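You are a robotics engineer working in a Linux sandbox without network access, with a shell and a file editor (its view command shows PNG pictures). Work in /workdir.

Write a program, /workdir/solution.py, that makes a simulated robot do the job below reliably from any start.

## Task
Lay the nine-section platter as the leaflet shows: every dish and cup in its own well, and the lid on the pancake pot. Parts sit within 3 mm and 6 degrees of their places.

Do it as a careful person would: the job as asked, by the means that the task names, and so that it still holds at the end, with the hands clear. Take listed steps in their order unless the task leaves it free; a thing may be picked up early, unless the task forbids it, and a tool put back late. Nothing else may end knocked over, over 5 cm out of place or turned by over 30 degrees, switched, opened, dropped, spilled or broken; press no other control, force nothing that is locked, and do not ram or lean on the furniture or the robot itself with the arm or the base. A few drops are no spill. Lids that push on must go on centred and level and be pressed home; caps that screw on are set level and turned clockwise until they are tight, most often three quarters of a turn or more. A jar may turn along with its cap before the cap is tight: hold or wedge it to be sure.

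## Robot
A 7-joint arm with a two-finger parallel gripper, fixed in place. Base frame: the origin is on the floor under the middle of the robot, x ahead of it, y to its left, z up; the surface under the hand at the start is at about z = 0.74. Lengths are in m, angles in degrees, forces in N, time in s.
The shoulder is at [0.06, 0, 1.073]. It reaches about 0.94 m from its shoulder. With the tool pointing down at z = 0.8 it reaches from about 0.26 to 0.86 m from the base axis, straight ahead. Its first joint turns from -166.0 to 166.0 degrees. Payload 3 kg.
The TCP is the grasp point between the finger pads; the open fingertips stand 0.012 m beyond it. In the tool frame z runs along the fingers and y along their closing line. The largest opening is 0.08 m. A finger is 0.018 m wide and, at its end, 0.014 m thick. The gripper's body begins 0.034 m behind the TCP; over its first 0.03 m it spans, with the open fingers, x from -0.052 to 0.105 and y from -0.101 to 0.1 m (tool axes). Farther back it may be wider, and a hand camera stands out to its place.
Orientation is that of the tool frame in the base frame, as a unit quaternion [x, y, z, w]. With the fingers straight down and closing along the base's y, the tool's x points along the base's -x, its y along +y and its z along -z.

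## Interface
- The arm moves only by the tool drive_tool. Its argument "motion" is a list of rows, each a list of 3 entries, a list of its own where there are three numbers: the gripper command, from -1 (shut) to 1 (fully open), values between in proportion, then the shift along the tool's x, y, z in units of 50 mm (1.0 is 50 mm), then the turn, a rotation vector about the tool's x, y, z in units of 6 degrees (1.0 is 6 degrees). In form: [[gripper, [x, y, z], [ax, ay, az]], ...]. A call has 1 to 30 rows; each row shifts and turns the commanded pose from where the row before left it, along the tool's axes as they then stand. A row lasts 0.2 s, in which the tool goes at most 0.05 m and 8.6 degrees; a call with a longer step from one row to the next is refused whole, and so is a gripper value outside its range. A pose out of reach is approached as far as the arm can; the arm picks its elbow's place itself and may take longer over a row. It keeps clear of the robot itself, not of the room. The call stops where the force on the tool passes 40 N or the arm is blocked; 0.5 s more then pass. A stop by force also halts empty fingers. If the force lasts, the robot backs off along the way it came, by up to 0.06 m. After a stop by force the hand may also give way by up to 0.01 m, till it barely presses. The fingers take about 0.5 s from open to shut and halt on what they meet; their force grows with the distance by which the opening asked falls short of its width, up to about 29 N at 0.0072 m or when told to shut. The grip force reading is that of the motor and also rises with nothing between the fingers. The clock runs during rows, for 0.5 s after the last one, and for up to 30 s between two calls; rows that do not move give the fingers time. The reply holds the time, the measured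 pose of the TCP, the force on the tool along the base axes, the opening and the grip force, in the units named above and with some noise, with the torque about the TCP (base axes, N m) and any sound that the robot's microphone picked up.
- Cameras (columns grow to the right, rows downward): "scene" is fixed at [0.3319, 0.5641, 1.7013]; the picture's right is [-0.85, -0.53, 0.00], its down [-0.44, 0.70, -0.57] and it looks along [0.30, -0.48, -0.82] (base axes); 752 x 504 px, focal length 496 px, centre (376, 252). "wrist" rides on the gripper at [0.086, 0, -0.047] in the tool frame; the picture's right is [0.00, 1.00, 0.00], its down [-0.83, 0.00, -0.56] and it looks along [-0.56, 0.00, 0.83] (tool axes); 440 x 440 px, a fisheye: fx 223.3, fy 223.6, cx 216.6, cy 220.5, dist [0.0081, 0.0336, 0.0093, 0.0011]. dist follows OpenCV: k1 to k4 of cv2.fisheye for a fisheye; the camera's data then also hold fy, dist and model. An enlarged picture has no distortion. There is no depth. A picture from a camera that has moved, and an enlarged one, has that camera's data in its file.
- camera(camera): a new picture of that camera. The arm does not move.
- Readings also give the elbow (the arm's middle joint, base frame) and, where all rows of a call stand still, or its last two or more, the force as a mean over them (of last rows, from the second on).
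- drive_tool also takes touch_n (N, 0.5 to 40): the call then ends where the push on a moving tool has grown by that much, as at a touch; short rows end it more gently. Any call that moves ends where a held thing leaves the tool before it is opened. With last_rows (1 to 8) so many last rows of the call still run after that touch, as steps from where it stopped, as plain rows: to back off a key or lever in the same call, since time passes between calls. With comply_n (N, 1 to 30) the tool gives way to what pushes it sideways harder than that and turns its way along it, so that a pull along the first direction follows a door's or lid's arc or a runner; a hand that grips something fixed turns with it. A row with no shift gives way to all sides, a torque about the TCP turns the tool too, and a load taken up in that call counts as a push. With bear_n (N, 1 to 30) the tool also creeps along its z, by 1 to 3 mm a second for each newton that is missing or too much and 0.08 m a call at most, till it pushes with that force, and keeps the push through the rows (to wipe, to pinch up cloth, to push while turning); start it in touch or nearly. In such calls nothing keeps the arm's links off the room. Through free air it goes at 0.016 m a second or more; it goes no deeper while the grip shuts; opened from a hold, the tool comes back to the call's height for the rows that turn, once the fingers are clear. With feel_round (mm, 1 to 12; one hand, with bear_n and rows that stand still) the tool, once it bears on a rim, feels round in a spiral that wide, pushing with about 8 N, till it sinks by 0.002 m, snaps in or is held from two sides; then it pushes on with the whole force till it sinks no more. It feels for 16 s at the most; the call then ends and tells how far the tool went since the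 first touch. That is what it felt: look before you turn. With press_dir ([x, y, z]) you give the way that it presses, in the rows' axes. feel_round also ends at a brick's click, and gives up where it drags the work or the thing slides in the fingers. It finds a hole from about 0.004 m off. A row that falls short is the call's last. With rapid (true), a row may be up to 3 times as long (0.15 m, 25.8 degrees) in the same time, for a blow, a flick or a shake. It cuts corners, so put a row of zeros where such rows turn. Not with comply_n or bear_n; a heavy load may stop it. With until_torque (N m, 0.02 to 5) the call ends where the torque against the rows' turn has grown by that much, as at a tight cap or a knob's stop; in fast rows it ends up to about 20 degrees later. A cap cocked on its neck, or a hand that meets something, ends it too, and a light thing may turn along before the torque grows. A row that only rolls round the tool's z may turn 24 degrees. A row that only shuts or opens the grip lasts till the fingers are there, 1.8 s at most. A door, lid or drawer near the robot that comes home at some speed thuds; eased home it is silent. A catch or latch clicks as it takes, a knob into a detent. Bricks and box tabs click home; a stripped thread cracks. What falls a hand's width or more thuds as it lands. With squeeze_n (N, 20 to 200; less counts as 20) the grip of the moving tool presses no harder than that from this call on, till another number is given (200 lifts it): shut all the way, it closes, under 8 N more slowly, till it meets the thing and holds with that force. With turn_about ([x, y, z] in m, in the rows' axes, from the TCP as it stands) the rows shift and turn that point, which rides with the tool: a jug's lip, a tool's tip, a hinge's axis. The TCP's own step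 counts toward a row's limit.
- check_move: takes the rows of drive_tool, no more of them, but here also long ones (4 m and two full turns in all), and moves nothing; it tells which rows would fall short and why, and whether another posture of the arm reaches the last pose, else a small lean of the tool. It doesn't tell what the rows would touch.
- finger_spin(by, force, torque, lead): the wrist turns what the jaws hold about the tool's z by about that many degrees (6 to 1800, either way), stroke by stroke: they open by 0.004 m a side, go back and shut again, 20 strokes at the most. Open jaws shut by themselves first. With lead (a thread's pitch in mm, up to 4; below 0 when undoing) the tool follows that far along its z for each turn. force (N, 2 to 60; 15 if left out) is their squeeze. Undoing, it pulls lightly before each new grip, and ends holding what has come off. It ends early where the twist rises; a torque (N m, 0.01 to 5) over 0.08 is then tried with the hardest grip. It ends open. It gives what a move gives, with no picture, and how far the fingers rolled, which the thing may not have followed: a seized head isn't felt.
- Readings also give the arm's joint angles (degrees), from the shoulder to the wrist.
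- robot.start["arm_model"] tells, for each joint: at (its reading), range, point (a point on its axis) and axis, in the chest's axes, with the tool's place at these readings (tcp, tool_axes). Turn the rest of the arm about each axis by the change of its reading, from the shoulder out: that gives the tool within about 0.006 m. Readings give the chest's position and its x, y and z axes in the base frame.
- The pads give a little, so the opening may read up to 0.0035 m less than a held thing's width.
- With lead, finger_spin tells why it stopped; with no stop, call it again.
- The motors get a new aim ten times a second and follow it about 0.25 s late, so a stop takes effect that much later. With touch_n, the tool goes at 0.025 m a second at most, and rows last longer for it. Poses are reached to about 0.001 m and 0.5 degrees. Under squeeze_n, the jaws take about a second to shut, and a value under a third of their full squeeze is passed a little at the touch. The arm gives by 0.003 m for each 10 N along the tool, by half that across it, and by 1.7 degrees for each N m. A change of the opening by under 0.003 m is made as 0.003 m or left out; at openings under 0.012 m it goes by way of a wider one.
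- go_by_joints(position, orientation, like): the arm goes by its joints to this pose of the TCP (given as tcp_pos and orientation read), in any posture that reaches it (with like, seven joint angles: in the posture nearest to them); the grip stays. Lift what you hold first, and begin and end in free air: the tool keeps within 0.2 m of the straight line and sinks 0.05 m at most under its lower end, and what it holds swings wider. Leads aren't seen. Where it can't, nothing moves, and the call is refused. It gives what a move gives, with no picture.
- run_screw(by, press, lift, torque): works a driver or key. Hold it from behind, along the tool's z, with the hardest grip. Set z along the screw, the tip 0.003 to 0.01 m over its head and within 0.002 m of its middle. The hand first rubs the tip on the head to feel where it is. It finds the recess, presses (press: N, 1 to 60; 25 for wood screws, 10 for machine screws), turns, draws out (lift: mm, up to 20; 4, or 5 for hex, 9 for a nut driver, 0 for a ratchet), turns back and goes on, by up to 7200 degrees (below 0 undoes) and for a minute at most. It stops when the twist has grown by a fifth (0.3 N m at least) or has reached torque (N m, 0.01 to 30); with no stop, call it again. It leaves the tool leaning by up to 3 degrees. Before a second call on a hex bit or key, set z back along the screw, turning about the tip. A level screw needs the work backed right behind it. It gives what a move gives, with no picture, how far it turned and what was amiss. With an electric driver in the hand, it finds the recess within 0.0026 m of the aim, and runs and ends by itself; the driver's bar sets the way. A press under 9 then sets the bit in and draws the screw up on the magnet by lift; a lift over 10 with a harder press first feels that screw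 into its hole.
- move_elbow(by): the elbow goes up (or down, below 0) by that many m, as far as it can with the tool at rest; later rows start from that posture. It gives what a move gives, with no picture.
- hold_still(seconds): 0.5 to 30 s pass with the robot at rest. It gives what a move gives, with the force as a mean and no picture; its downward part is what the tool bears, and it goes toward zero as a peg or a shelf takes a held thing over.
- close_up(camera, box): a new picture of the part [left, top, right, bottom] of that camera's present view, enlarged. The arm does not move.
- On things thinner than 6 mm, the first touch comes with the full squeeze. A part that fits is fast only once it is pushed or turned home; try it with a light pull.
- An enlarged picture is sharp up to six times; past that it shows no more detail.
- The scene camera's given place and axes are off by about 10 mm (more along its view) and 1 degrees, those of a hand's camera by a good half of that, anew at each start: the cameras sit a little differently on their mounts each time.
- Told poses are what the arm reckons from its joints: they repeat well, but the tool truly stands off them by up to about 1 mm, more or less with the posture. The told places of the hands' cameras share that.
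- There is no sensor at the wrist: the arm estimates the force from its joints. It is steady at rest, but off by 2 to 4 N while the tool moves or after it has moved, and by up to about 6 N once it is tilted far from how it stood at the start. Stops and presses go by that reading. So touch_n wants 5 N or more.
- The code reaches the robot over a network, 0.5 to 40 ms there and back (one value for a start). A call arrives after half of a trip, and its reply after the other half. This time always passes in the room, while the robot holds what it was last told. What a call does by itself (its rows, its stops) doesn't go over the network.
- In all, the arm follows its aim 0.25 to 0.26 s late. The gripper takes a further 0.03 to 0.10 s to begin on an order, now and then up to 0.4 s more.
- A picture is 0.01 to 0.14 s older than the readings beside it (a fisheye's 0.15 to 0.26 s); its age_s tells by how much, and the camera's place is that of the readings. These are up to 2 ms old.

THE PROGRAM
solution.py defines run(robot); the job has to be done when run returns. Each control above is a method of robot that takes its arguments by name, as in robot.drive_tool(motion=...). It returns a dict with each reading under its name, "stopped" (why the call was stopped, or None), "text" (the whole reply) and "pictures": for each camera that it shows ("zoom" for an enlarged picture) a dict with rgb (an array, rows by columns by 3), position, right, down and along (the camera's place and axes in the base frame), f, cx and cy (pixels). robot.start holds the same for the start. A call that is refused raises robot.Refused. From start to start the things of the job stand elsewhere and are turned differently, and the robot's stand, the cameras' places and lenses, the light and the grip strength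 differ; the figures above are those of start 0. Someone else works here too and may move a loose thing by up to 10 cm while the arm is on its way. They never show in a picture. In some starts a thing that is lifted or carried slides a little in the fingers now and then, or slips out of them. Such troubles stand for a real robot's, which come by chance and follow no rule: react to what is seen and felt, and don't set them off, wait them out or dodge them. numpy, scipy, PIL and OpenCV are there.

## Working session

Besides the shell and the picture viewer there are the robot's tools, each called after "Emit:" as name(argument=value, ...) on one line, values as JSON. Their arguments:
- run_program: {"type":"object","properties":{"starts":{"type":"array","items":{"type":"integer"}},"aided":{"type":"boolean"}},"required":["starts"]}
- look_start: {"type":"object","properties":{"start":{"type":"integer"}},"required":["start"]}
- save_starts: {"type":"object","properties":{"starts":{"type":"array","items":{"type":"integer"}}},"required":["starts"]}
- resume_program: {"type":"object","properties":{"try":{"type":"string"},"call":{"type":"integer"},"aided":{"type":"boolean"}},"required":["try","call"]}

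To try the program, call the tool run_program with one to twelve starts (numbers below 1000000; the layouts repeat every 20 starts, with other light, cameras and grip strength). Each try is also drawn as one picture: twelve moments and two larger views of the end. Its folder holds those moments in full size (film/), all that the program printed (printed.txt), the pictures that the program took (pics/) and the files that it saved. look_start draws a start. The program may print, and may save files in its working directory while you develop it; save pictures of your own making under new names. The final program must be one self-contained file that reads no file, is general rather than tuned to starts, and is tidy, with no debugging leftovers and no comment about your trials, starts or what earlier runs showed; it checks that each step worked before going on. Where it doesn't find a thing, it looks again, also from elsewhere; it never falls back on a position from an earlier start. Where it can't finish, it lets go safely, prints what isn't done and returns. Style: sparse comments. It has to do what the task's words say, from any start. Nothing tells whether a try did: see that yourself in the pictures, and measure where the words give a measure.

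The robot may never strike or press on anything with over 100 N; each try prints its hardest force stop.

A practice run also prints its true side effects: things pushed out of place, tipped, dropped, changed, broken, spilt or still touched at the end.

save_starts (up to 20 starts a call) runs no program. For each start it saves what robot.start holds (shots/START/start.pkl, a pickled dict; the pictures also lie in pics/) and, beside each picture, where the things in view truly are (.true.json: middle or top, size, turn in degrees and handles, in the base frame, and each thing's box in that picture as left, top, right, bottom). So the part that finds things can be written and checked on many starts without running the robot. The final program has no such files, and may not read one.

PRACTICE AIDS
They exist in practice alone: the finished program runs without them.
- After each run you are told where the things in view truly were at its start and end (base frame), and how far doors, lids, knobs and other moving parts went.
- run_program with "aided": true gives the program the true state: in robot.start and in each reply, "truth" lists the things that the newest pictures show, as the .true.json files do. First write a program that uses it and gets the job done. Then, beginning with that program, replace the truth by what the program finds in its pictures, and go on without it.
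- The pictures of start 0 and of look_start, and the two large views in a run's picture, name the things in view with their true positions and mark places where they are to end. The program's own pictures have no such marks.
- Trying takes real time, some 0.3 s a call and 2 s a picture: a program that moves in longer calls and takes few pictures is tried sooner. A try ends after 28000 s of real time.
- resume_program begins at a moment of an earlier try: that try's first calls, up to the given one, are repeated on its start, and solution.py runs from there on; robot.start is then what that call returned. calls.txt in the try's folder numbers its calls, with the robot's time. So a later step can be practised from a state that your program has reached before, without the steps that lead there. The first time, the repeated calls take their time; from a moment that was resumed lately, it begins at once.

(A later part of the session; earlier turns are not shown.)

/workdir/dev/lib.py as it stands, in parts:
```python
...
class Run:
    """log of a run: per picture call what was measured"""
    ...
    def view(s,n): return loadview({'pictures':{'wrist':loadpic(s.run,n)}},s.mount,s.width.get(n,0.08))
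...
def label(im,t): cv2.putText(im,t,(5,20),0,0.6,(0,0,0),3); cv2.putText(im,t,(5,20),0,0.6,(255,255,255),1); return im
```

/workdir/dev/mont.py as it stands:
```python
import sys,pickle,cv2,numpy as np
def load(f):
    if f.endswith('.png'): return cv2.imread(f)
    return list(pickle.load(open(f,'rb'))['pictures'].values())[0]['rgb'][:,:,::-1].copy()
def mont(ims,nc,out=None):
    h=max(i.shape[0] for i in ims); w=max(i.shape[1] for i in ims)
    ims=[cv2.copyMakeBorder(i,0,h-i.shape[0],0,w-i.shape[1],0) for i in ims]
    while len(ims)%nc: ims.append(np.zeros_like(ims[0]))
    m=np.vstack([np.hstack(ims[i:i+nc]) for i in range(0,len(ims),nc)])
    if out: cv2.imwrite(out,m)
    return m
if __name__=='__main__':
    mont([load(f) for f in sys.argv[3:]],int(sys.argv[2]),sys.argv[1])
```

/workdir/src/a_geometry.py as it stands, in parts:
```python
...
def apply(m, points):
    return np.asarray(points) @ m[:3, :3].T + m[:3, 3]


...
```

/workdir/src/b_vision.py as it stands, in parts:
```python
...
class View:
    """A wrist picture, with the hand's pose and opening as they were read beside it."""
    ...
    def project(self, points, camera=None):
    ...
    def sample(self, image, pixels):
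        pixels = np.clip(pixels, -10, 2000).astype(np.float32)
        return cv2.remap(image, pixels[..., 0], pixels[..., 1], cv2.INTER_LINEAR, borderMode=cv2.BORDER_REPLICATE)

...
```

View /workdir/runs/009_start0/film.png

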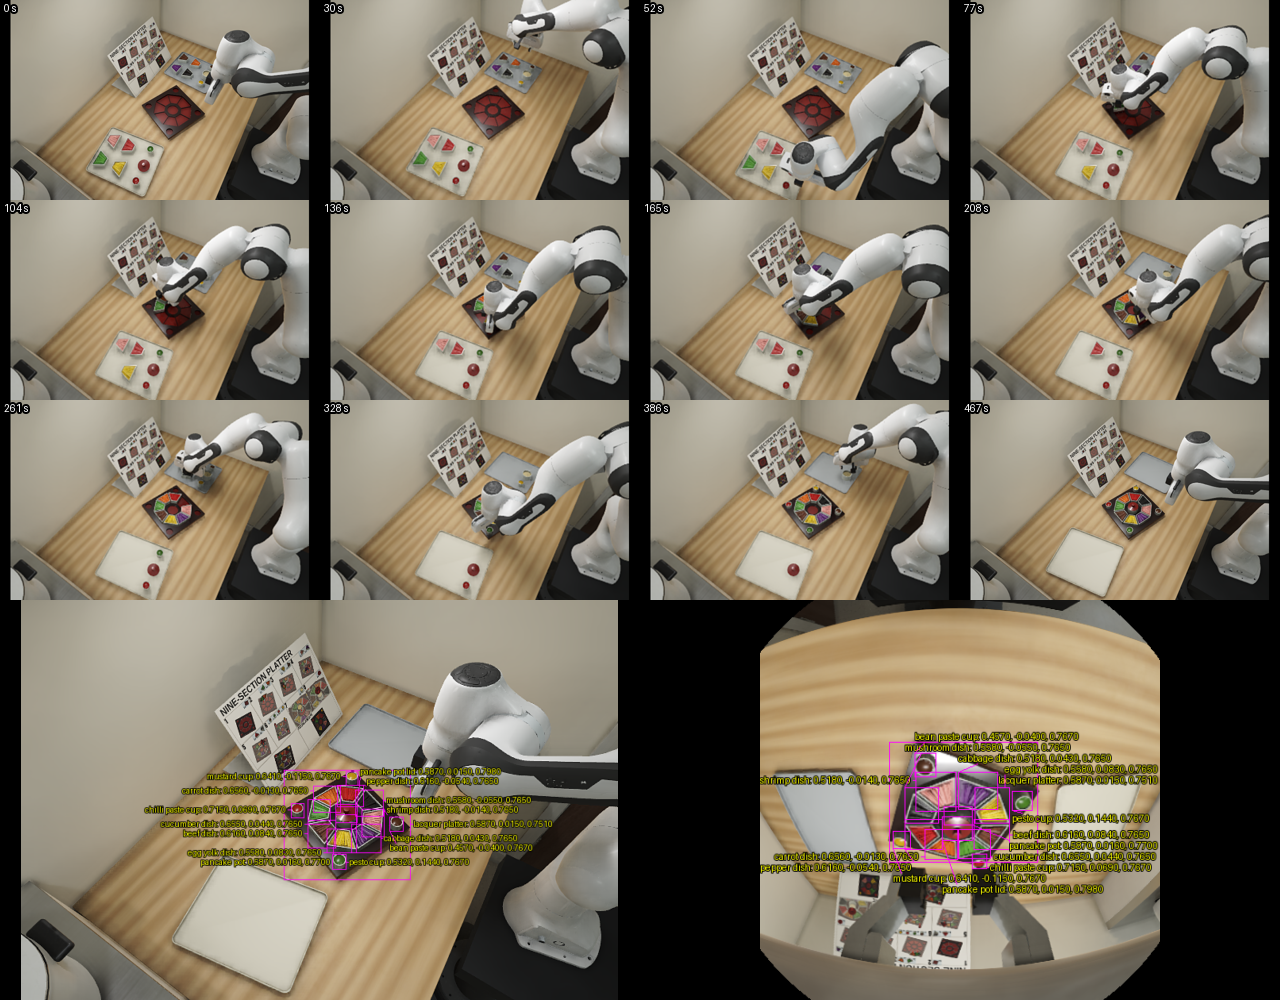

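```bash
cd /workdir; for r in runs/009_start*; do echo $r; grep -E "RELEASE|TROUBLE|SEARCH|None|False \[.*n[0-9]|hold|ound" $r/log.txt | cut -c1-150; done
```

```text
runs/009_start0
 32   65.2   hold [-0.2  0.1 27.6] lean [-0.   0.1] yaw 0.1 a0.78 w 0.0547 [684.2 438.4 796.8] y10.1 t0.4 TRUE [683. 440. 797.] y10.0 t0
 34   70.4   hold [-0.2  0.  27.5] lean [-0.   0.2] yaw 0.0 a0.88 w 0.0547 [656.9 42.1 797.4] y22.6 t0.1 TRUE [656.  44. 797.] y23.0 t0
 37   73.7   hold [ 0.1  0.4 27.4] lean [-0.   0.2] yaw 0.2 a0.86 w 0.0547 [656.0 41.9 766.6] y22.8 t0.0 TRUE [655.  44. 766.] y23.0 t0
 39   78.5 RELEASE cucumber dish off [0.2 0.0 -0.5] y0.0 t0.1 open 0.065
 49   93.2   hold [ 0.6  0.5 27.4] lean [-0.  -0.2] yaw -0.2 a0.80 w 0.0547 [632.6 -381.1 797.7] y-2.0 t0.1 TRUE [ 633. -379.  797.] y-2.0 t0
 51   98.6   hold [ 0.6  0.4 27.5] lean [-0.  -0.3] yaw -0.2 a0.82 w 0.0547 [656.3 -15.4 797.6] y-22.2 t0.1 TRUE [656. -14. 797.] y-22.0 t0
 54  104.0   hold [ 0.6  0.3 27.4] lean [-0.  -0.2] yaw -0.1 a0.86 w 0.0547 [656.1 -14.7 766.4] y-22.1 t0.0 TRUE [656. -13. 766.] y-22.0 t0
 56  108.8 RELEASE carrot dish off [0.4 -0.2 -0.2] y0.2 t0.1 open 0.065
 66  122.8   hold [-0.3  0.4 27.2] lean [0.  0.1] yaw 0.6 a0.85 w 0.0547 [594.0 422.5 797.2] y-169.8 t0.1 TRUE [593. 424. 797.] y190.0 t0
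 68  128.4   hold [-0.5  0.2 27.3] lean [0.  0.1] yaw 0.7 a0.87 w 0.0547 [557.4 81.6 798.0] y113.1 t0.1 TRUE [557.  82. 798.] y113.0 t0
 71  131.7   hold [-0.2  0.4 27.6] lean [-0.   0.1] yaw 0.7 a0.85 w 0.0547 [559.0 83.1 766.6] y112.6 t0.1 TRUE [559.  84. 767.] y112.0 t0
 73  136.5 RELEASE egg yolk dish off [-0.0 -0.0 -0.5] y0.1 t0.1 open 0.065
 83  151.6   hold [ 0.8  0.3 27.2] lean [ 0.  -0.2] yaw 0.2 a0.89 w 0.0547 [725.9 -382.8 798.0] y-1.9 t0.1 TRUE [ 726. -382.  797.] y-2.0 t0
 85  155.2   hold [ 0.9  0.5 27.3] lean [ 0.  -0.2] yaw 0.1 a0.88 w 0.0547 [615.9 83.7 796.5] y67.5 t0.2 TRUE [616.  84. 796.] y67.0 t0
 88  158.5   hold [ 1.   0.5 27.6] lean [ 0.  -0.2] yaw 0.2 a0.90 w 0.0547 [616.0 83.0 765.7] y67.9 t0.3 TRUE [616.  83. 766.] y68.0 t0
 90  161.3 RELEASE beef dish off [0.3 -0.5 -0.2] y-0.3 t0.1 open 0.065
100  176.8   hold [-0.5 -0.  27.2] lean [0.  0.3] yaw 0.5 a0.81 w 0.0547 [703.2 328.9 796.8] y-169.7 t0.1 TRUE [702. 331. 797.] y190.0 t0
102  182.0   hold [-0.7  0.1 27.2] lean [0.  0.2] yaw 0.5 a0.93 w 0.0547 [519.1 -14.9 796.8] y-157.2 t0.4 TRUE [519. -13. 797.] y202.0 t0
105  185.4   hold [-0.6  0.4 27.2] lean [0.  0.2] yaw 0.5 a0.93 w 0.0547 [518.5 -15.5 766.1] y-157.3 t0.1 TRUE [518. -14. 766.] y202.0 t0
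107  188.2 RELEASE shrimp dish off [-0.1 0.2 -0.5] y-0.0 t0.2 open 0.065
117  202.5   hold [ 0.7  0.4 27.7] lean [-0.   0.3] yaw 0.2 a0.80 w 0.0547 [729.0 -274.5 797.2] y177.8 t0.2 TRUE [ 729. -272.  797.] y178.0 t0
119  208.4   hold [ 0.6  0.2 27.3] lean [-0.   0.5] yaw 0.2 a0.83 w 0.0547 [517.3 41.6 797.4] y157.7 t0.2 TRUE [517.  43. 797.] y158.0 t0
122  214.5   hold [ 0.7  0.4 27.6] lean [-0.1  0.5] yaw 0.2 a0.85 w 0.0547 [517.8 42.1 765.6] y157.8 t0.6 TRUE [518.  44. 766.] y158.0 t0
124  219.7 RELEASE cabbage dish off [-0.8 0.2 -0.1] y-0.0 t0.2 open 0.065
134  233.1   hold [-0.1  0.2 27.5] lean [-0.   0.2] yaw 0.2 a0.79 w 0.0547 [612.5 313.5 797.2] y10.0 t0.2 TRUE [611. 315. 797.] y10.0 t0
136  238.9   hold [ 0.   0.3 27.7] lean [-0.   0.3] yaw 0.0 a0.87 w 0.0547 [617.9 -55.3 797.9] y-67.4 t0.4 TRUE [618. -54. 798.] y-67.0 t0
139  244.3   hold [-0.4 -0.  27.4] lean [-0.   0.4] yaw -0.0 a0.87 w 0.0547 [615.8 -55.8 766.9] y-67.3 t0.4 TRUE [616. -55. 766.] y-67.0 t0
141  249.3 RELEASE pepper dish off [0.1 0.6 -0.2] y0.2 t0.4 open 0.065
151  263.0   hold [ 0.6  0.3 27.8] lean [-0.  0.] yaw -0.0 a0.80 w 0.0547 [638.1 -271.2 796.4] y-2.3 t0.2 TRUE [ 638. -269.  796.] y-2.0 t0
153  269.5   hold [ 0.8  0.4 27.5] lean [-0.   0.2] yaw -0.1 a0.87 w 0.0547 [557.4 -55.6 797.4] y-111.9 t0.5 TRUE [557. -55. 797.] y248.0 t0
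156  272.8   hold [ 0.2  0.4 27.6] lean [-0.   0.2] yaw -0.1 a0.88 w 0.0547 [558.7 -55.4 766.5] y-112.3 t0.3 TRUE [558. -55. 766.] y248.0 t0
158  275.6 RELEASE mushroom dish off [-0.3 -0.1 0.0] y-0.2 t0.3 open 0.065
168  289.7   hold [ 0.   0.3 27.7] lean [-0.  -0.2] yaw 0.0 a0.91 w 0.0333 [527.1 -400.8 797.2] y-179.7 t0.1 TRUE [ 527. -400.  797.] y-2.0 t0
170  293.1   hold [ 0.3  0.3 27.5] lean [-0.  -0.2] yaw 0.0 a0.88 w 0.0333 [458.6 -39.9 797.9] y-112.5 t0.2 TRUE [458. -39. 798.] y65.0 t0
173  296.4   hold [ 0.3 -0.  27.8] lean [-0.  -0.1] yaw 0.0 a0.88 w 0.0333 [457.8 -39.8 766.0] y-112.1 t0.2 TRUE [458. -39. 766.] y65.0 t0
175  299.2 RELEASE bean paste cup off [0.3 0.5 -0.7] y45.1 t0.1 open 0.044
185  312.9   hold [-0.8  0.3 28.3] lean [-0. -0.] yaw 0.0 a0.94 w 0.0333 [513.4 272.1 797.0] y-75.0 t0.2 TRUE [512. 273. 797.] y10.0 t0
187  315.2   hold [-0.  -0.  27.8] lean [-0.   0.1] yaw 0.0 a0.81 w 0.0333 [531.7 144.3 797.2] y-111.9 t0.4 TRUE [531. 145. 797.] y-27.0 t1
190  320.2   hold [-0.2  0.3 28.2] lean [-0.  0.] yaw 0.1 a0.84 w 0.0333 [533.8 143.2 765.6] y-112.3 t0.3 TRUE [533. 143. 766.] y-28.0 t0
192  324.6 RELEASE pesto cup off [-0.1 0.2 -0.1] y134.9 t0.2 open 0.044
202  338.6   hold [-0.9  0.3 27.7] lean [-0.   0.1] yaw 0.0 a0.85 w 0.0331 [486.3 430.3 797.5] y-135.1 t0.2 TRUE [485. 430. 797.] y10.0 t0
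204  343.6   hold [-0.6  0.2 28. ] lean [-0.  0.] yaw 0.0 a0.81 w 0.0331 [716.2 67.9 795.1] y-112.3 t0.3 TRUE [716.  69. 795.] y33.0 t1
207  348.6   hold [-0.7  0.  27.9] lean [-0.  0.] yaw 0.0 a0.83 w 0.0331 [716.2 68.3 765.9] y-112.1 t0.3 TRUE [716.  69. 766.] y33.0 t0
209  353.0 RELEASE chilli paste cup off [-0.6 -0.2 0.1] y-134.8 t0.1 open 0.044
219  368.0   hold [-1.3 -0.2 28.2] lean [0.  0.1] yaw -0.0 a0.76 w 0.0331 [534.4 -241.3 797.1] y-150.1 t0.2 TRUE [ 534. -240.  797.] y-3.0 t0
221  371.9   hold [-0.6 -0.  28.3] lean [0.  0.1] yaw 0.0 a0.89 w 0.0331 [640.6 -115.6 797.0] y-127.3 t0.5 TRUE [ 640. -114.  797.] y20.0 t0
224  375.2   hold [-0.7  0.4 28.2] lean [0.  0.1] yaw 0.0 a0.92 w 0.0331 [640.6 -115.1 766.5] y-127.3 t0.4 TRUE [ 640. -114.  766.] y20.0 t0
226  378.0 RELEASE mustard cup off [0.4 0.3 -0.3] y-59.6 t0.1 open 0.044
236  391.8   hold [-0.6  0.2 38.6] lean [0.9 0. ] yaw -0.0 a0.82 w 0.0578 [530.5 -321.0 797.8] y-150.1 t0.9 TRUE [ 530. -320.  798.] y-2.0 t0
239  401.4   hold [-0.9  0.  38.7] lean [0.9 0.1] yaw -0.0 a0.93 w 0.0578 [586.9 14.4 797.0] y67.6 t0.4 TRUE [586.  16. 797.] y-145.0 t1
242  404.7   hold [-0.8  0.  38.4] lean [0.9 0.1] yaw -0.1 a0.89 w 0.0578 [587.6 13.1 765.6] y68.0 t0.2 TRUE [587.  15. 765.] y-144.0 t1
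244  407.5 RELEASE pancake pot off [0.1 1.1 0.3] y90.1 t0.3 open 0.0625
254  421.7   hold [ 1.5  0.4 27.3] lean [ 0.  -0.2] yaw -0.0 a0.81 w 0.0163 [500.0 350.3 803.4] y105.2 t0.9 TRUE [498. 351. 803.] y10.0 t0
256  426.0   hold [ 1.6  0.2 27.3] lean [ 0.  -0.1] yaw 0.0 a0.74 w 0.0163 [587.8 13.8 802.1] y67.9 t0.3 TRUE [587.  15. 802.] y-27.0 t1
259  429.6   hold [ 1.7  0.5 27.2] lean [ 0.  -0.2] yaw -0.0 a0.80 w 0.0163 [587.8 14.3 798.7] y68.3 t0.2 TRUE [587.  16. 798.] y-27.0 t1
261  433.9 RELEASE lid off [-0.4 -0.1 -0.1] y0.2 t0.2 open 0.0275
runs/009_start4
 21   45.8   hold [ 1.5 -0.  27.5] lean [ 0.  -0.1] yaw 0.2 a0.78 w 0.0547 [749.0 290.2 796.6] y7.5 t0.1 TRUE [749. 289. 797.] y7.0 t0
 23   51.2   hold [ 1.5  0.1 27.5] lean [ 0.  -0.3] yaw 0.3 a0.93 w 0.0547 [688.8 -123.4 796.7] y17.1 t0.2 TRUE [ 689. -124.  797.] y17.0 t0
 26   54.6   hold [ 1.7  0.2 27.8] lean [ 0.  -0.4] yaw 0.4 a0.91 w 0.0547 [688.5 -121.3 766.3] y17.2 t0.4 TRUE [ 689. -122.  766.] y17.0 t0
 28   57.5 RELEASE cucumber dish off [0.1 -0.4 -0.8] y-0.0 t0.2 open 0.065
 49   92.9   hold [ 1.   0.1 27.5] lean [ 0.  -0.1] yaw -0.0 a0.87 w 0.0547 [512.0 -530.7 797.5] y0.1 t0.3 TRUE [ 512. -531.  797.] y0.0 t0
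 51   98.5   hold [ 1.1  0.  27.7] lean [ 0.  -0.2] yaw 0.1 a0.89 w 0.0547 [682.6 -179.6 798.5] y-27.8 t0.2 TRUE [ 682. -180.  798.] y-28.0 t1
 54  101.9   hold [ 1.1 -0.2 27.6] lean [-0.  -0.2] yaw 0.1 a0.90 w 0.0547 [683.1 -179.4 765.6] y-27.8 t0.3 TRUE [ 683. -180.  765.] y-28.0 t0
 56  104.8 RELEASE carrot dish off [-0.4 -0.2 0.4] y0.1 t0.3 open 0.065
 67  124.0   hold [-0.5 -0.1 27.8] lean [-0.  -0.2] yaw 0.0 a0.90 w 0.0547 [658.9 276.3 796.2] y-172.5 t0.3 TRUE [659. 277. 796.] y187.0 t1
 69  127.7   hold [-0.5  0.1 27.8] lean [-0.  -0.4] yaw 0.1 a0.88 w 0.0547 [593.8 -72.7 798.2] y107.2 t0.3 TRUE [594. -72. 798.] y107.0 t0
 72  131.1   hold [-0.4  0.  27.9] lean [-0.  -0.4] yaw 0.1 a0.87 w 0.0547 [594.2 -73.5 766.5] y107.2 t0.2 TRUE [595. -73. 766.] y107.0 t0
 74  135.9 RELEASE egg yolk dish off [-0.1 -0.2 -0.7] y-0.0 t0.3 open 0.065
 84  151.8   hold [ 0.2  0.  27.9] lean [ 0.  -0.2] yaw 0.2 a0.86 w 0.0547 [603.6 -530.2 796.6] y0.3 t0.0 TRUE [ 604. -531.  796.] y0.0 t0
 86  157.5   hold [ 0.1 -0.2 28. ] lean [ 0.  -0.1] yaw 0.2 a0.88 w 0.0547 [652.9 -79.1 796.3] y62.0 t0.3 TRUE [653. -79. 796.] y62.0 t0
 89  160.9   hold [-0.4  0.5 27.9] lean [ 0.  -0.2] yaw 0.1 a0.96 w 0.0547 [653.1 -78.6 766.1] y61.9 t0.6 TRUE [653. -79. 765.] y62.0 t1
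 91  163.8 RELEASE beef dish off [0.7 0.4 -0.2] y0.1 t0.1 open 0.065
101  179.5   hold [ 0.1 -0.1 27.9] lean [-0.  0.] yaw 0.2 a0.87 w 0.0547 [764.3 179.3 796.5] y-172.3 t0.0 TRUE [764. 180. 797.] y187.0 t0
103  182.9   hold [-0.5 -0.5 31. ] lean [-0.  -0.1] yaw -0.1 a0.89 w 0.0547 [544.3 -165.7 793.6] y-163.6 t0.4 TRUE [ 544. -165.  794.] y196.0 t1
106  188.3   hold [-0.  -0.5 30.7] lean [-0. -0.] yaw -0.3 a0.89 w 0.0547 [546.6 -166.4 766.0] y-162.9 t0.3 TRUE [ 546. -166.  766.] y197.0 t0
108  191.2 RELEASE shrimp dish off [-0.3 0.1 -0.4] y-0.0 t0.1 open 0.065
118  205.4   hold [-0.7 -0.2 28.3] lean [-0.   0.1] yaw -0.1 a0.83 w 0.0547 [604.5 -421.5 796.4] y179.9 t0.2 TRUE [ 604. -421.  797.] y180.0 t0
120  211.3   hold [-1.3 -0.3 28.1] lean [-0.  0.] yaw -0.1 a0.88 w 0.0547 [552.9 -109.2 796.5] y152.2 t0.4 TRUE [ 553. -109.  796.] y152.0 t1
123  214.8   hold [-1.6 -0.2 28.3] lean [-0.  -0.1] yaw -0.1 a0.89 w 0.0547 [552.0 -110.1 765.8] y152.3 t0.2 TRUE [ 552. -110.  766.] y152.0 t0
125  217.6 RELEASE cabbage dish off [-0.1 -0.2 -0.3] y-0.3 t0.2 open 0.065
135  231.4   hold [-0.8 -0.5 28.2] lean [-0.  -0.1] yaw -0.2 a0.88 w 0.0547 [673.4 167.6 795.7] y7.2 t0.1 TRUE [673. 168. 796.] y7.0 t0
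137  237.4   hold [-1.  -0.2 28.1] lean [-0. -0.] yaw -0.3 a0.89 w 0.0547 [640.7 -215.7 798.1] y-72.7 t0.4 TRUE [ 641. -215.  798.] y-73.0 t0
140  240.9   hold [-1.1 -0.3 28.3] lean [-0.  -0.1] yaw -0.3 a0.91 w 0.0547 [639.3 -215.5 766.0] y-73.1 t0.4 TRUE [ 640. -215.  766.] y-73.0 t0
142  243.8 RELEASE pepper dish off [0.4 0.6 -0.2] y0.1 t0.2 open 0.065
152  259.6   hold [ 1.   0.  27.6] lean [0. 0.] yaw 0.4 a0.83 w 0.0547 [511.3 -419.4 796.7] y0.3 t0.2 TRUE [ 511. -421.  796.] y0.0 t0
155  270.4   hold [ 0.3 -0.4 34.4] lean [0. 0.] yaw 0.2 a0.92 w 0.0547 [582.2 -210.2 789.6] y-118.1 t0.3 TRUE [ 582. -210.  790.] y242.0 t0
158  275.8   hold [ 0.2 -0.4 34.4] lean [ 0.  -0.1] yaw -0.0 a0.92 w 0.0547 [582.7 -210.5 766.1] y-117.7 t0.4 TRUE [ 582. -211.  766.] y242.0 t0
160  278.6 RELEASE mushroom dish off [0.3 -0.4 -0.1] y0.1 t0.3 open 0.065
171  298.8   hold [-1.5  0.2 28.9] lean [-0.   0.1] yaw 0.0 a0.89 w 0.0333 [406.2 -556.4 796.3] y-179.8 t0.2 TRUE [ 406. -556.  797.] y0.0 t0
173  303.7   hold [-1.1 -0.3 28.7] lean [-0.   0.3] yaw -0.0 a0.83 w 0.0333 [483.1 -185.5 797.0] y-117.7 t0.4 TRUE [ 483. -185.  797.] y62.0 t1
176  308.9   hold [-1.3 -0.3 29. ] lean [-0.   0.5] yaw 0.0 a0.89 w 0.0333 [483.4 -185.5 766.2] y-117.3 t0.3 TRUE [ 483. -185.  767.] y63.0 t0
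178  313.4 RELEASE bean paste cup off [0.2 0.2 -0.7] y44.7 t0.1 open 0.044
188  327.9   hold [-1.1 -0.1 28.8] lean [ 0. -0.] yaw -0.0 a0.85 w 0.0333 [571.9 128.9 796.6] y-74.9 t0.2 TRUE [571. 129. 797.] y7.0 t0
190  332.1   hold [-0.8 -0.1 28.7] lean [-0. -0.] yaw -0.0 a0.85 w 0.0333 [575.7 -10.0 796.6] y-117.7 t0.2 TRUE [575. -10. 797.] y-35.0 t0
193  337.1   hold [-0.7  0.  28.5] lean [-0.  -0.1] yaw 0.0 a0.87 w 0.0333 [576.5 -10.6 765.6] y-118.0 t0.2 TRUE [576. -10. 766.] y-36.0 t0
195  341.7 RELEASE pesto cup off [-0.3 0.2 -0.4] y135.3 t0.3 open 0.044
205  357.4   hold [-1.3 -0.4 28.9] lean [0.  0.1] yaw -0.0 a0.78 w 0.0333 [551.8 288.6 796.4] y-14.8 t0.4 TRUE [551. 288. 797.] y7.0 t0
207  362.5   hold [-1.1 -0.3 28.7] lean [-0.   0.1] yaw -0.0 a0.77 w 0.0333 [750.7 -103.8 797.0] y-88.0 t0.1 TRUE [ 751. -103.  797.] y-66.0 t0
210  367.5   hold [-1.  -0.4 28.8] lean [0.  0.1] yaw -0.1 a0.87 w 0.0333 [751.4 -103.9 765.8] y-88.0 t0.0 TRUE [ 751. -103.  766.] y-66.0 t0
212  372.1 RELEASE chilli paste cup off [0.4 -0.5 -0.5] y-105.0 t0.4 open 0.044
222  386.6   hold [-0.  -0.2 27.4] lean [-0.   0.2] yaw -0.0 a0.89 w 0.0336 [406.4 -395.8 797.6] y-135.2 t0.4 TRUE [ 406. -395.  797.] y0.0 t1
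224  389.4   hold [ 0.2 -0.3 27.4] lean [0.  0.2] yaw 0.0 a0.87 w 0.0336 [657.3 -278.2 797.0] y-117.9 t0.3 TRUE [ 658. -278.  797.] y17.0 t0
227  394.5   hold [-0.4 -0.2 27.9] lean [-0.   0.4] yaw 0.0 a0.91 w 0.0336 [658.3 -279.3 766.1] y-117.9 t0.4 TRUE [ 658. -279.  767.] y17.0 t0
229  399.1 RELEASE mustard cup off [0.7 0.2 -0.4] y-45.0 t0.3 open 0.044
239  413.0   hold [-0.5  0.2 39. ] lean [1.2 0.1] yaw -0.0 a0.82 w 0.0576 [406.9 -476.4 796.9] y-150.0 t1.2 TRUE [ 407. -476.  797.] y0.0 t0
242  422.4   hold [-0.5 -0.5 39.3] lean [1.2 0.2] yaw -0.0 a0.93 w 0.0576 [617.1 -143.9 797.4] y61.9 t0.1 TRUE [ 617. -144.  798.] y-148.0 t1
245  425.8   hold [-0.2 -0.5 38.8] lean [1.2 0.1] yaw -0.0 a0.89 w 0.0576 [618.1 -144.5 765.6] y62.3 t0.1 TRUE [ 618. -145.  765.] y-148.0 t1
247  428.8 RELEASE pancake pot off [0.1 -0.4 0.2] y90.0 t0.1 open 0.0625
257  443.7   hold [ 0.8 -0.3 27.3] lean [0. 0.] yaw -0.0 a0.82 w 0.0166 [561.2 209.4 803.7] y105.1 t1.0 TRUE [560. 209. 804.] y8.0 t0
259  448.3   hold [ 0.5 -0.5 26.1] lean [0. 0.] yaw -0.0 a0.64 w 0.0166 [615.4 -144.8 802.9] y61.7 t0.3 TRUE [ 615. -145.  803.] y-37.0 t0
262  452.1   hold [ 1.2 -0.7 26. ] lean [0. 0.] yaw -0.0 a0.68 w 0.0166 [617.4 -145.0 799.0] y62.3 t0.4 TRUE [ 616. -145.  799.] y-37.0 t0
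264  456.3 RELEASE lid off [0.8 0.4 0.5] y-0.3 t0.4 open 0.0275
```

```bash
cd /workdir && cat dev/x3.py; ls runs/006_start1/pics | head -50; cat dev/leafgeo.py | head -30
```

```text
import pickle
def run(robot):
    arm=Arm(robot); T={t['name']:t for t in robot.start['truth']}
    def keep(n,r): pickle.dump(r,open(n+'.pkl','wb'))
    def pic(n): keep(n,robot.camera(camera='wrist'))
    def err(tag):
        e=arm.tool@inverse(arm.aim); print(tag,np.round((arm.tool[:3,3]-arm.aim[:3,3])*1000,1),np.round(turn_of(e),2),arm.stopped)
    c=T['lacquer platter']['centre']
    arm.move(down(0,(0.55,0.03,1.02))); err('o'); pic('o')
    for i,(psi,z) in enumerate([(0,0.95),(-80,0.90),(90,0.95),(170,0.90)]):
        arm.travel(down(psi,(c[0],c[1],z)),0.9); err(f'p{i}'); pic(f'p{i}')
    arm.travel(down(90,(0.60,c[1]+0.33,0.97)),0.9); err('l'); pic('l')
    arm.travel(down(-90,(0.60,c[1]-0.33,0.97)),0.9); err('r'); pic('r')
    arm.travel(down(0,(0.60,c[1]-0.13,0.9)),0.9); err('f')
    r=robot.close_up(camera='wrist',box=[120,220,320,400]); keep('leaf',r)
    if abs(c[0]-0.553)<0.001:
        b=arm.aim.copy()
        for d in [(3,0,0),(3,0,0),(3,0,0),(-3,0,0),(-3,0,0),(0,5,0),(0,5,0),(0,-5,0),(0,-5,0),(0,0,-5),(0,0,-50),(0,0,-50),(10,10,0),(-10,-10,0),(0,0,0),(0,0,0)]:
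            arm.move(shifted(arm.aim,np.array(d)*1e-4)); print(d,np.round((arm.tool[:3,3]-b[:3,3])*1000,1),end=' '); err('')
000_scene.json
000_scene.png
000_wrist.json
000_wrist.png
002_wrist.json
002_wrist.png
004_wrist.json
004_wrist.png
007_wrist.json
007_wrist.png
010_wrist.json
010_wrist.png
012_wrist.json
012_wrist.png
015_wrist.json
015_wrist.png
018_wrist.json
018_wrist.png
020_zoom.json
020_zoom.png
import pickle, numpy as np, cv2, json
from scipy.optimize import least_squares
def ray(p,u,v):
    d=p['along']+p['right']*(u-p['cx'])/p['f']+p['down']*(v-p['cy'])/p['f']; return d
def onz(p,u,v,z):
    d=ray(p,u,v); return p['position']+d*(z-p['position'][2])/d[2]
def proj(p,X):
    d=X-p['position']; z=d@p['along']; return np.stack([p['cx']+p['f']*(d@p['right'])/z,p['cy']+p['f']*(d@p['down'])/z],-1)
p=pickle.load(open('runs/003_start1/leaf.pkl','rb'))['pictures']['zoom']
uv=np.array([[129,280],[443,492],[611,229],[227,19]],float)
def corners(x):
    cx,cy,yaw,w,h,lean=x
    r=np.array([np.sin(yaw),-np.cos(yaw),0]); n=np.array([np.cos(yaw),np.sin(yaw),0]); up=n*np.sin(lean)+np.array([0,0,np.cos(lean)])
    b=np.array([cx,cy,0.742])
    return np.array([b-r*w/2,b+r*w/2,b+r*w/2+up*h,b-r*w/2+up*h])
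s=least_squares(lambda x:(proj(p,corners(x))-uv).ravel(),[0.8,0,0,0.3,0.25,0.3]); print(s.x,np.degrees(s.x[[2,5]]),s.fun); print(corners(s.x))
p=pickle.load(open('shots/1/start.pkl','rb'))['pictures']['scene']
for q in [(293,41),(0,232),(728,305),(605,503)]: print(q,onz(p,*q,0.74))
for s in range(20):
    th={}
    for c in ['scene','wrist']:
        for t in json.load(open(f'shots/{s}/pics/000_{c}.true.json'))['things']: th[t['name']]=t
    g=lambda n: (th[n]['centre'][:2],th[n]['yaw']) if n in th else None
    print(s,g('lacquer platter'),th['lacquer platter']['foot_top_z'],g('cabbage dish'),g('beef dish'),g('shrimp dish'),g('cucumber dish'),len(th))
print([t for t in th.values() if 'tray' in t['name']])
```

```bash
cd /workdir && cat > dev/t16.py <<'EOF'
from lib import *
ims=[]
for s in range(20):
    st=pickle.load(open(f'shots/{s}/start.pkl','rb')); p=st['pictures']['scene']
    th={t['name']:t for c in ('scene','wrist') for t in json.load(open(f'shots/{s}/pics/000_{c}.true.json'))['things']}
    c=th['lacquer platter']['centre']
    v=View(p,np.eye(4),0.08,np.eye(4))
    u,w=np.meshgrid(np.linspace(0.12,-0.36,400),np.linspace(0.33,-0.04,308))
    X=np.stack([0.83+0.3*w,c[1]+u,0.74+w*0.95],-1)
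    im=cv2.remap(p['rgb'][:,:,::-1].copy(),*v.project(X).astype(np.float32).transpose(2,0,1),cv2.INTER_CUBIC)
    ims.append(label(im,str(s)))
cv2.imwrite('dev/o.png',np.vstack([np.hstack(ims[i:i+5]) for i in range(0,20,5)]))
EOF
python3 dev/t16.py
```

```text
(no output)
```

View /workdir/dev/o.png

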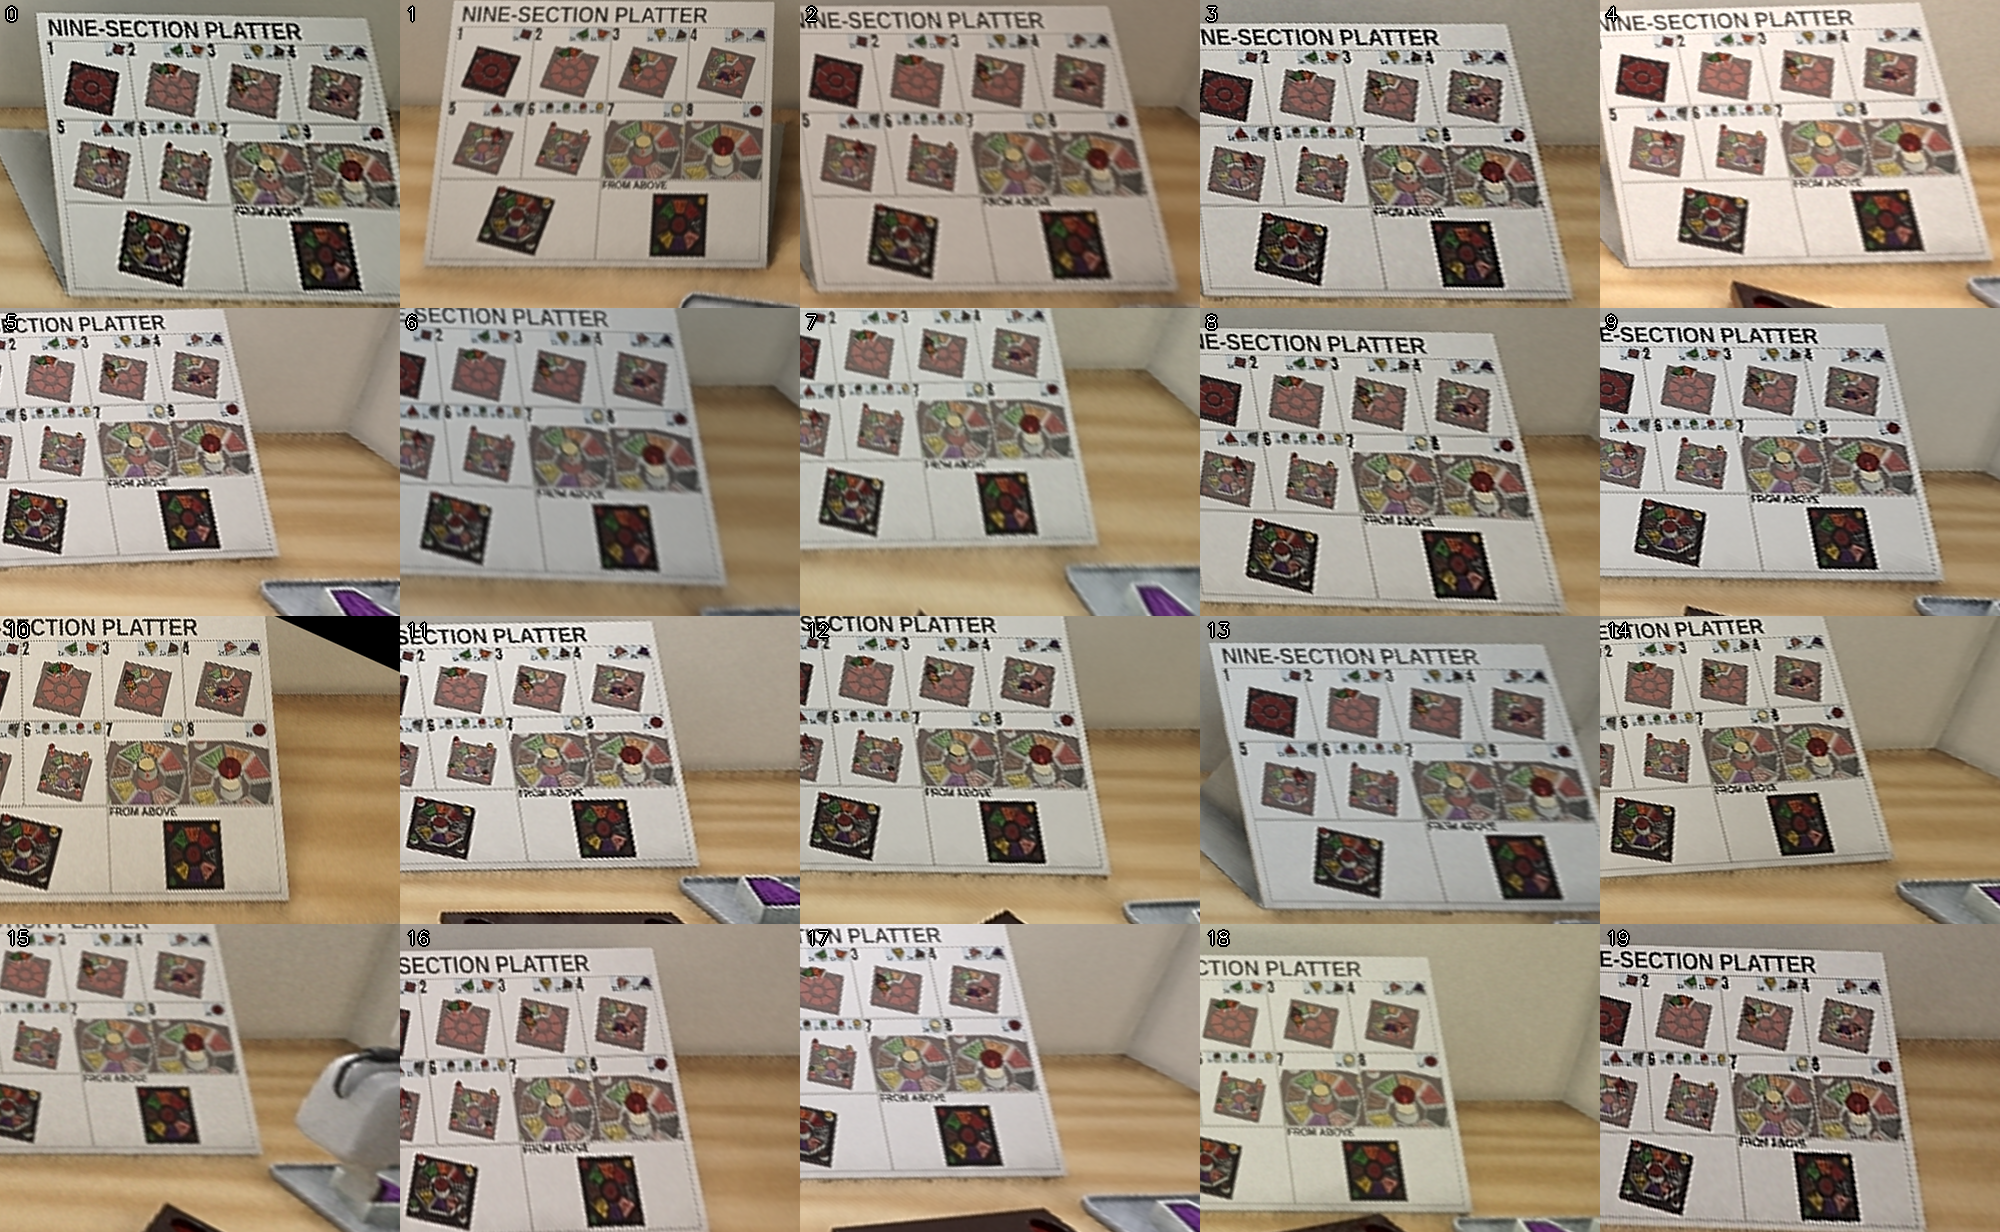

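View /workdir/runs/006_start1/pics/020_zoom.png

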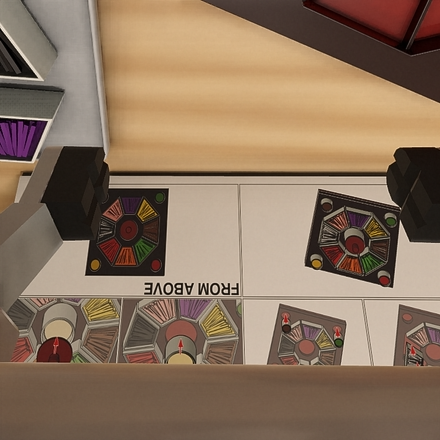

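```bash
cd /workdir && python3 - <<'EOF'
import json
for s in range(20):
    th={t['name']:t for c in ('scene','wrist') for t in json.load(open(f'shots/{s}/pics/000_{c}.true.json'))['things']}
    print(s,th['lacquer platter']['centre'][:2],th['lacquer platter']['yaw'],end=' | ')
print(); print(th['lacquer platter']); print(json.load(open(f'shots/0/pics/000_scene.true.json')).keys())
EOF
```

```text
0 [0.587, 0.015] -22.0 | 1 [0.553, 0.072] 63.0 | 2 [0.544, 0.063] -158.0 | 3 [0.592, 0.164] -58.0 | 4 [0.617, -0.144] -28.0 | 5 [0.595, -0.041] -105.0 | 6 [0.577, 0.049] -174.0 | 7 [0.625, 0.018] 42.0 | 8 [0.588, 0.007] 99.0 | 9 [0.613, 0.095] -22.0 | 10 [0.567, 0.088] 110.0 | 11 [0.65, 0.042] 179.0 | 12 [0.608, 0.075] -70.0 | 13 [0.593, 0.129] 148.0 | 14 [0.552, 0.043] 23.0 | 15 [0.609, -0.025] 31.0 | 16 [0.646, 0.094] 13.0 | 17 [0.638, -0.017] -85.0 | 18 [0.644, -0.018] -79.0 | 19 [0.628, 0.186] -91.0 | 
{'name': 'lacquer platter', 'centre': [0.628, 0.186, 0.751], 'size': [0.256, 0.256, 0.023], 'yaw': -91.0, 'tilt': 0, 'foot_top_z': [0.74, 0.763], 'box': [78, 222, 227, 319]}
dict_keys(['time_s', 'things'])
```

```bash
cd /workdir && cat > dev/t17.py <<'EOF'
from lib import *
ims=[]
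for run in ('runs/009_start0','runs/009_start4'):
    R=Run(run); P=[q for m in range(1,60) for q in R.ev.get(m,[]) if q[0]=='platter'][0][2]
    for n in (4,6,8,10):
        v=R.view(n); u,w=np.meshgrid(np.linspace(0.15,-0.15,480),np.linspace(0.15,-0.15,480))
        X=apply(P,np.stack([w,u,0*u+0.02],-1))
        im=v.sample(v.rgb,v.project(X))[:,:,::-1]
        ims.append((255*(im/255)**0.55).astype(np.uint8))
cv2.imwrite('dev/o.png',np.vstack([np.hstack(ims[:4]),np.hstack(ims[4:])]))
EOF
python3 dev/t17.py
```

```text
(no output)
```

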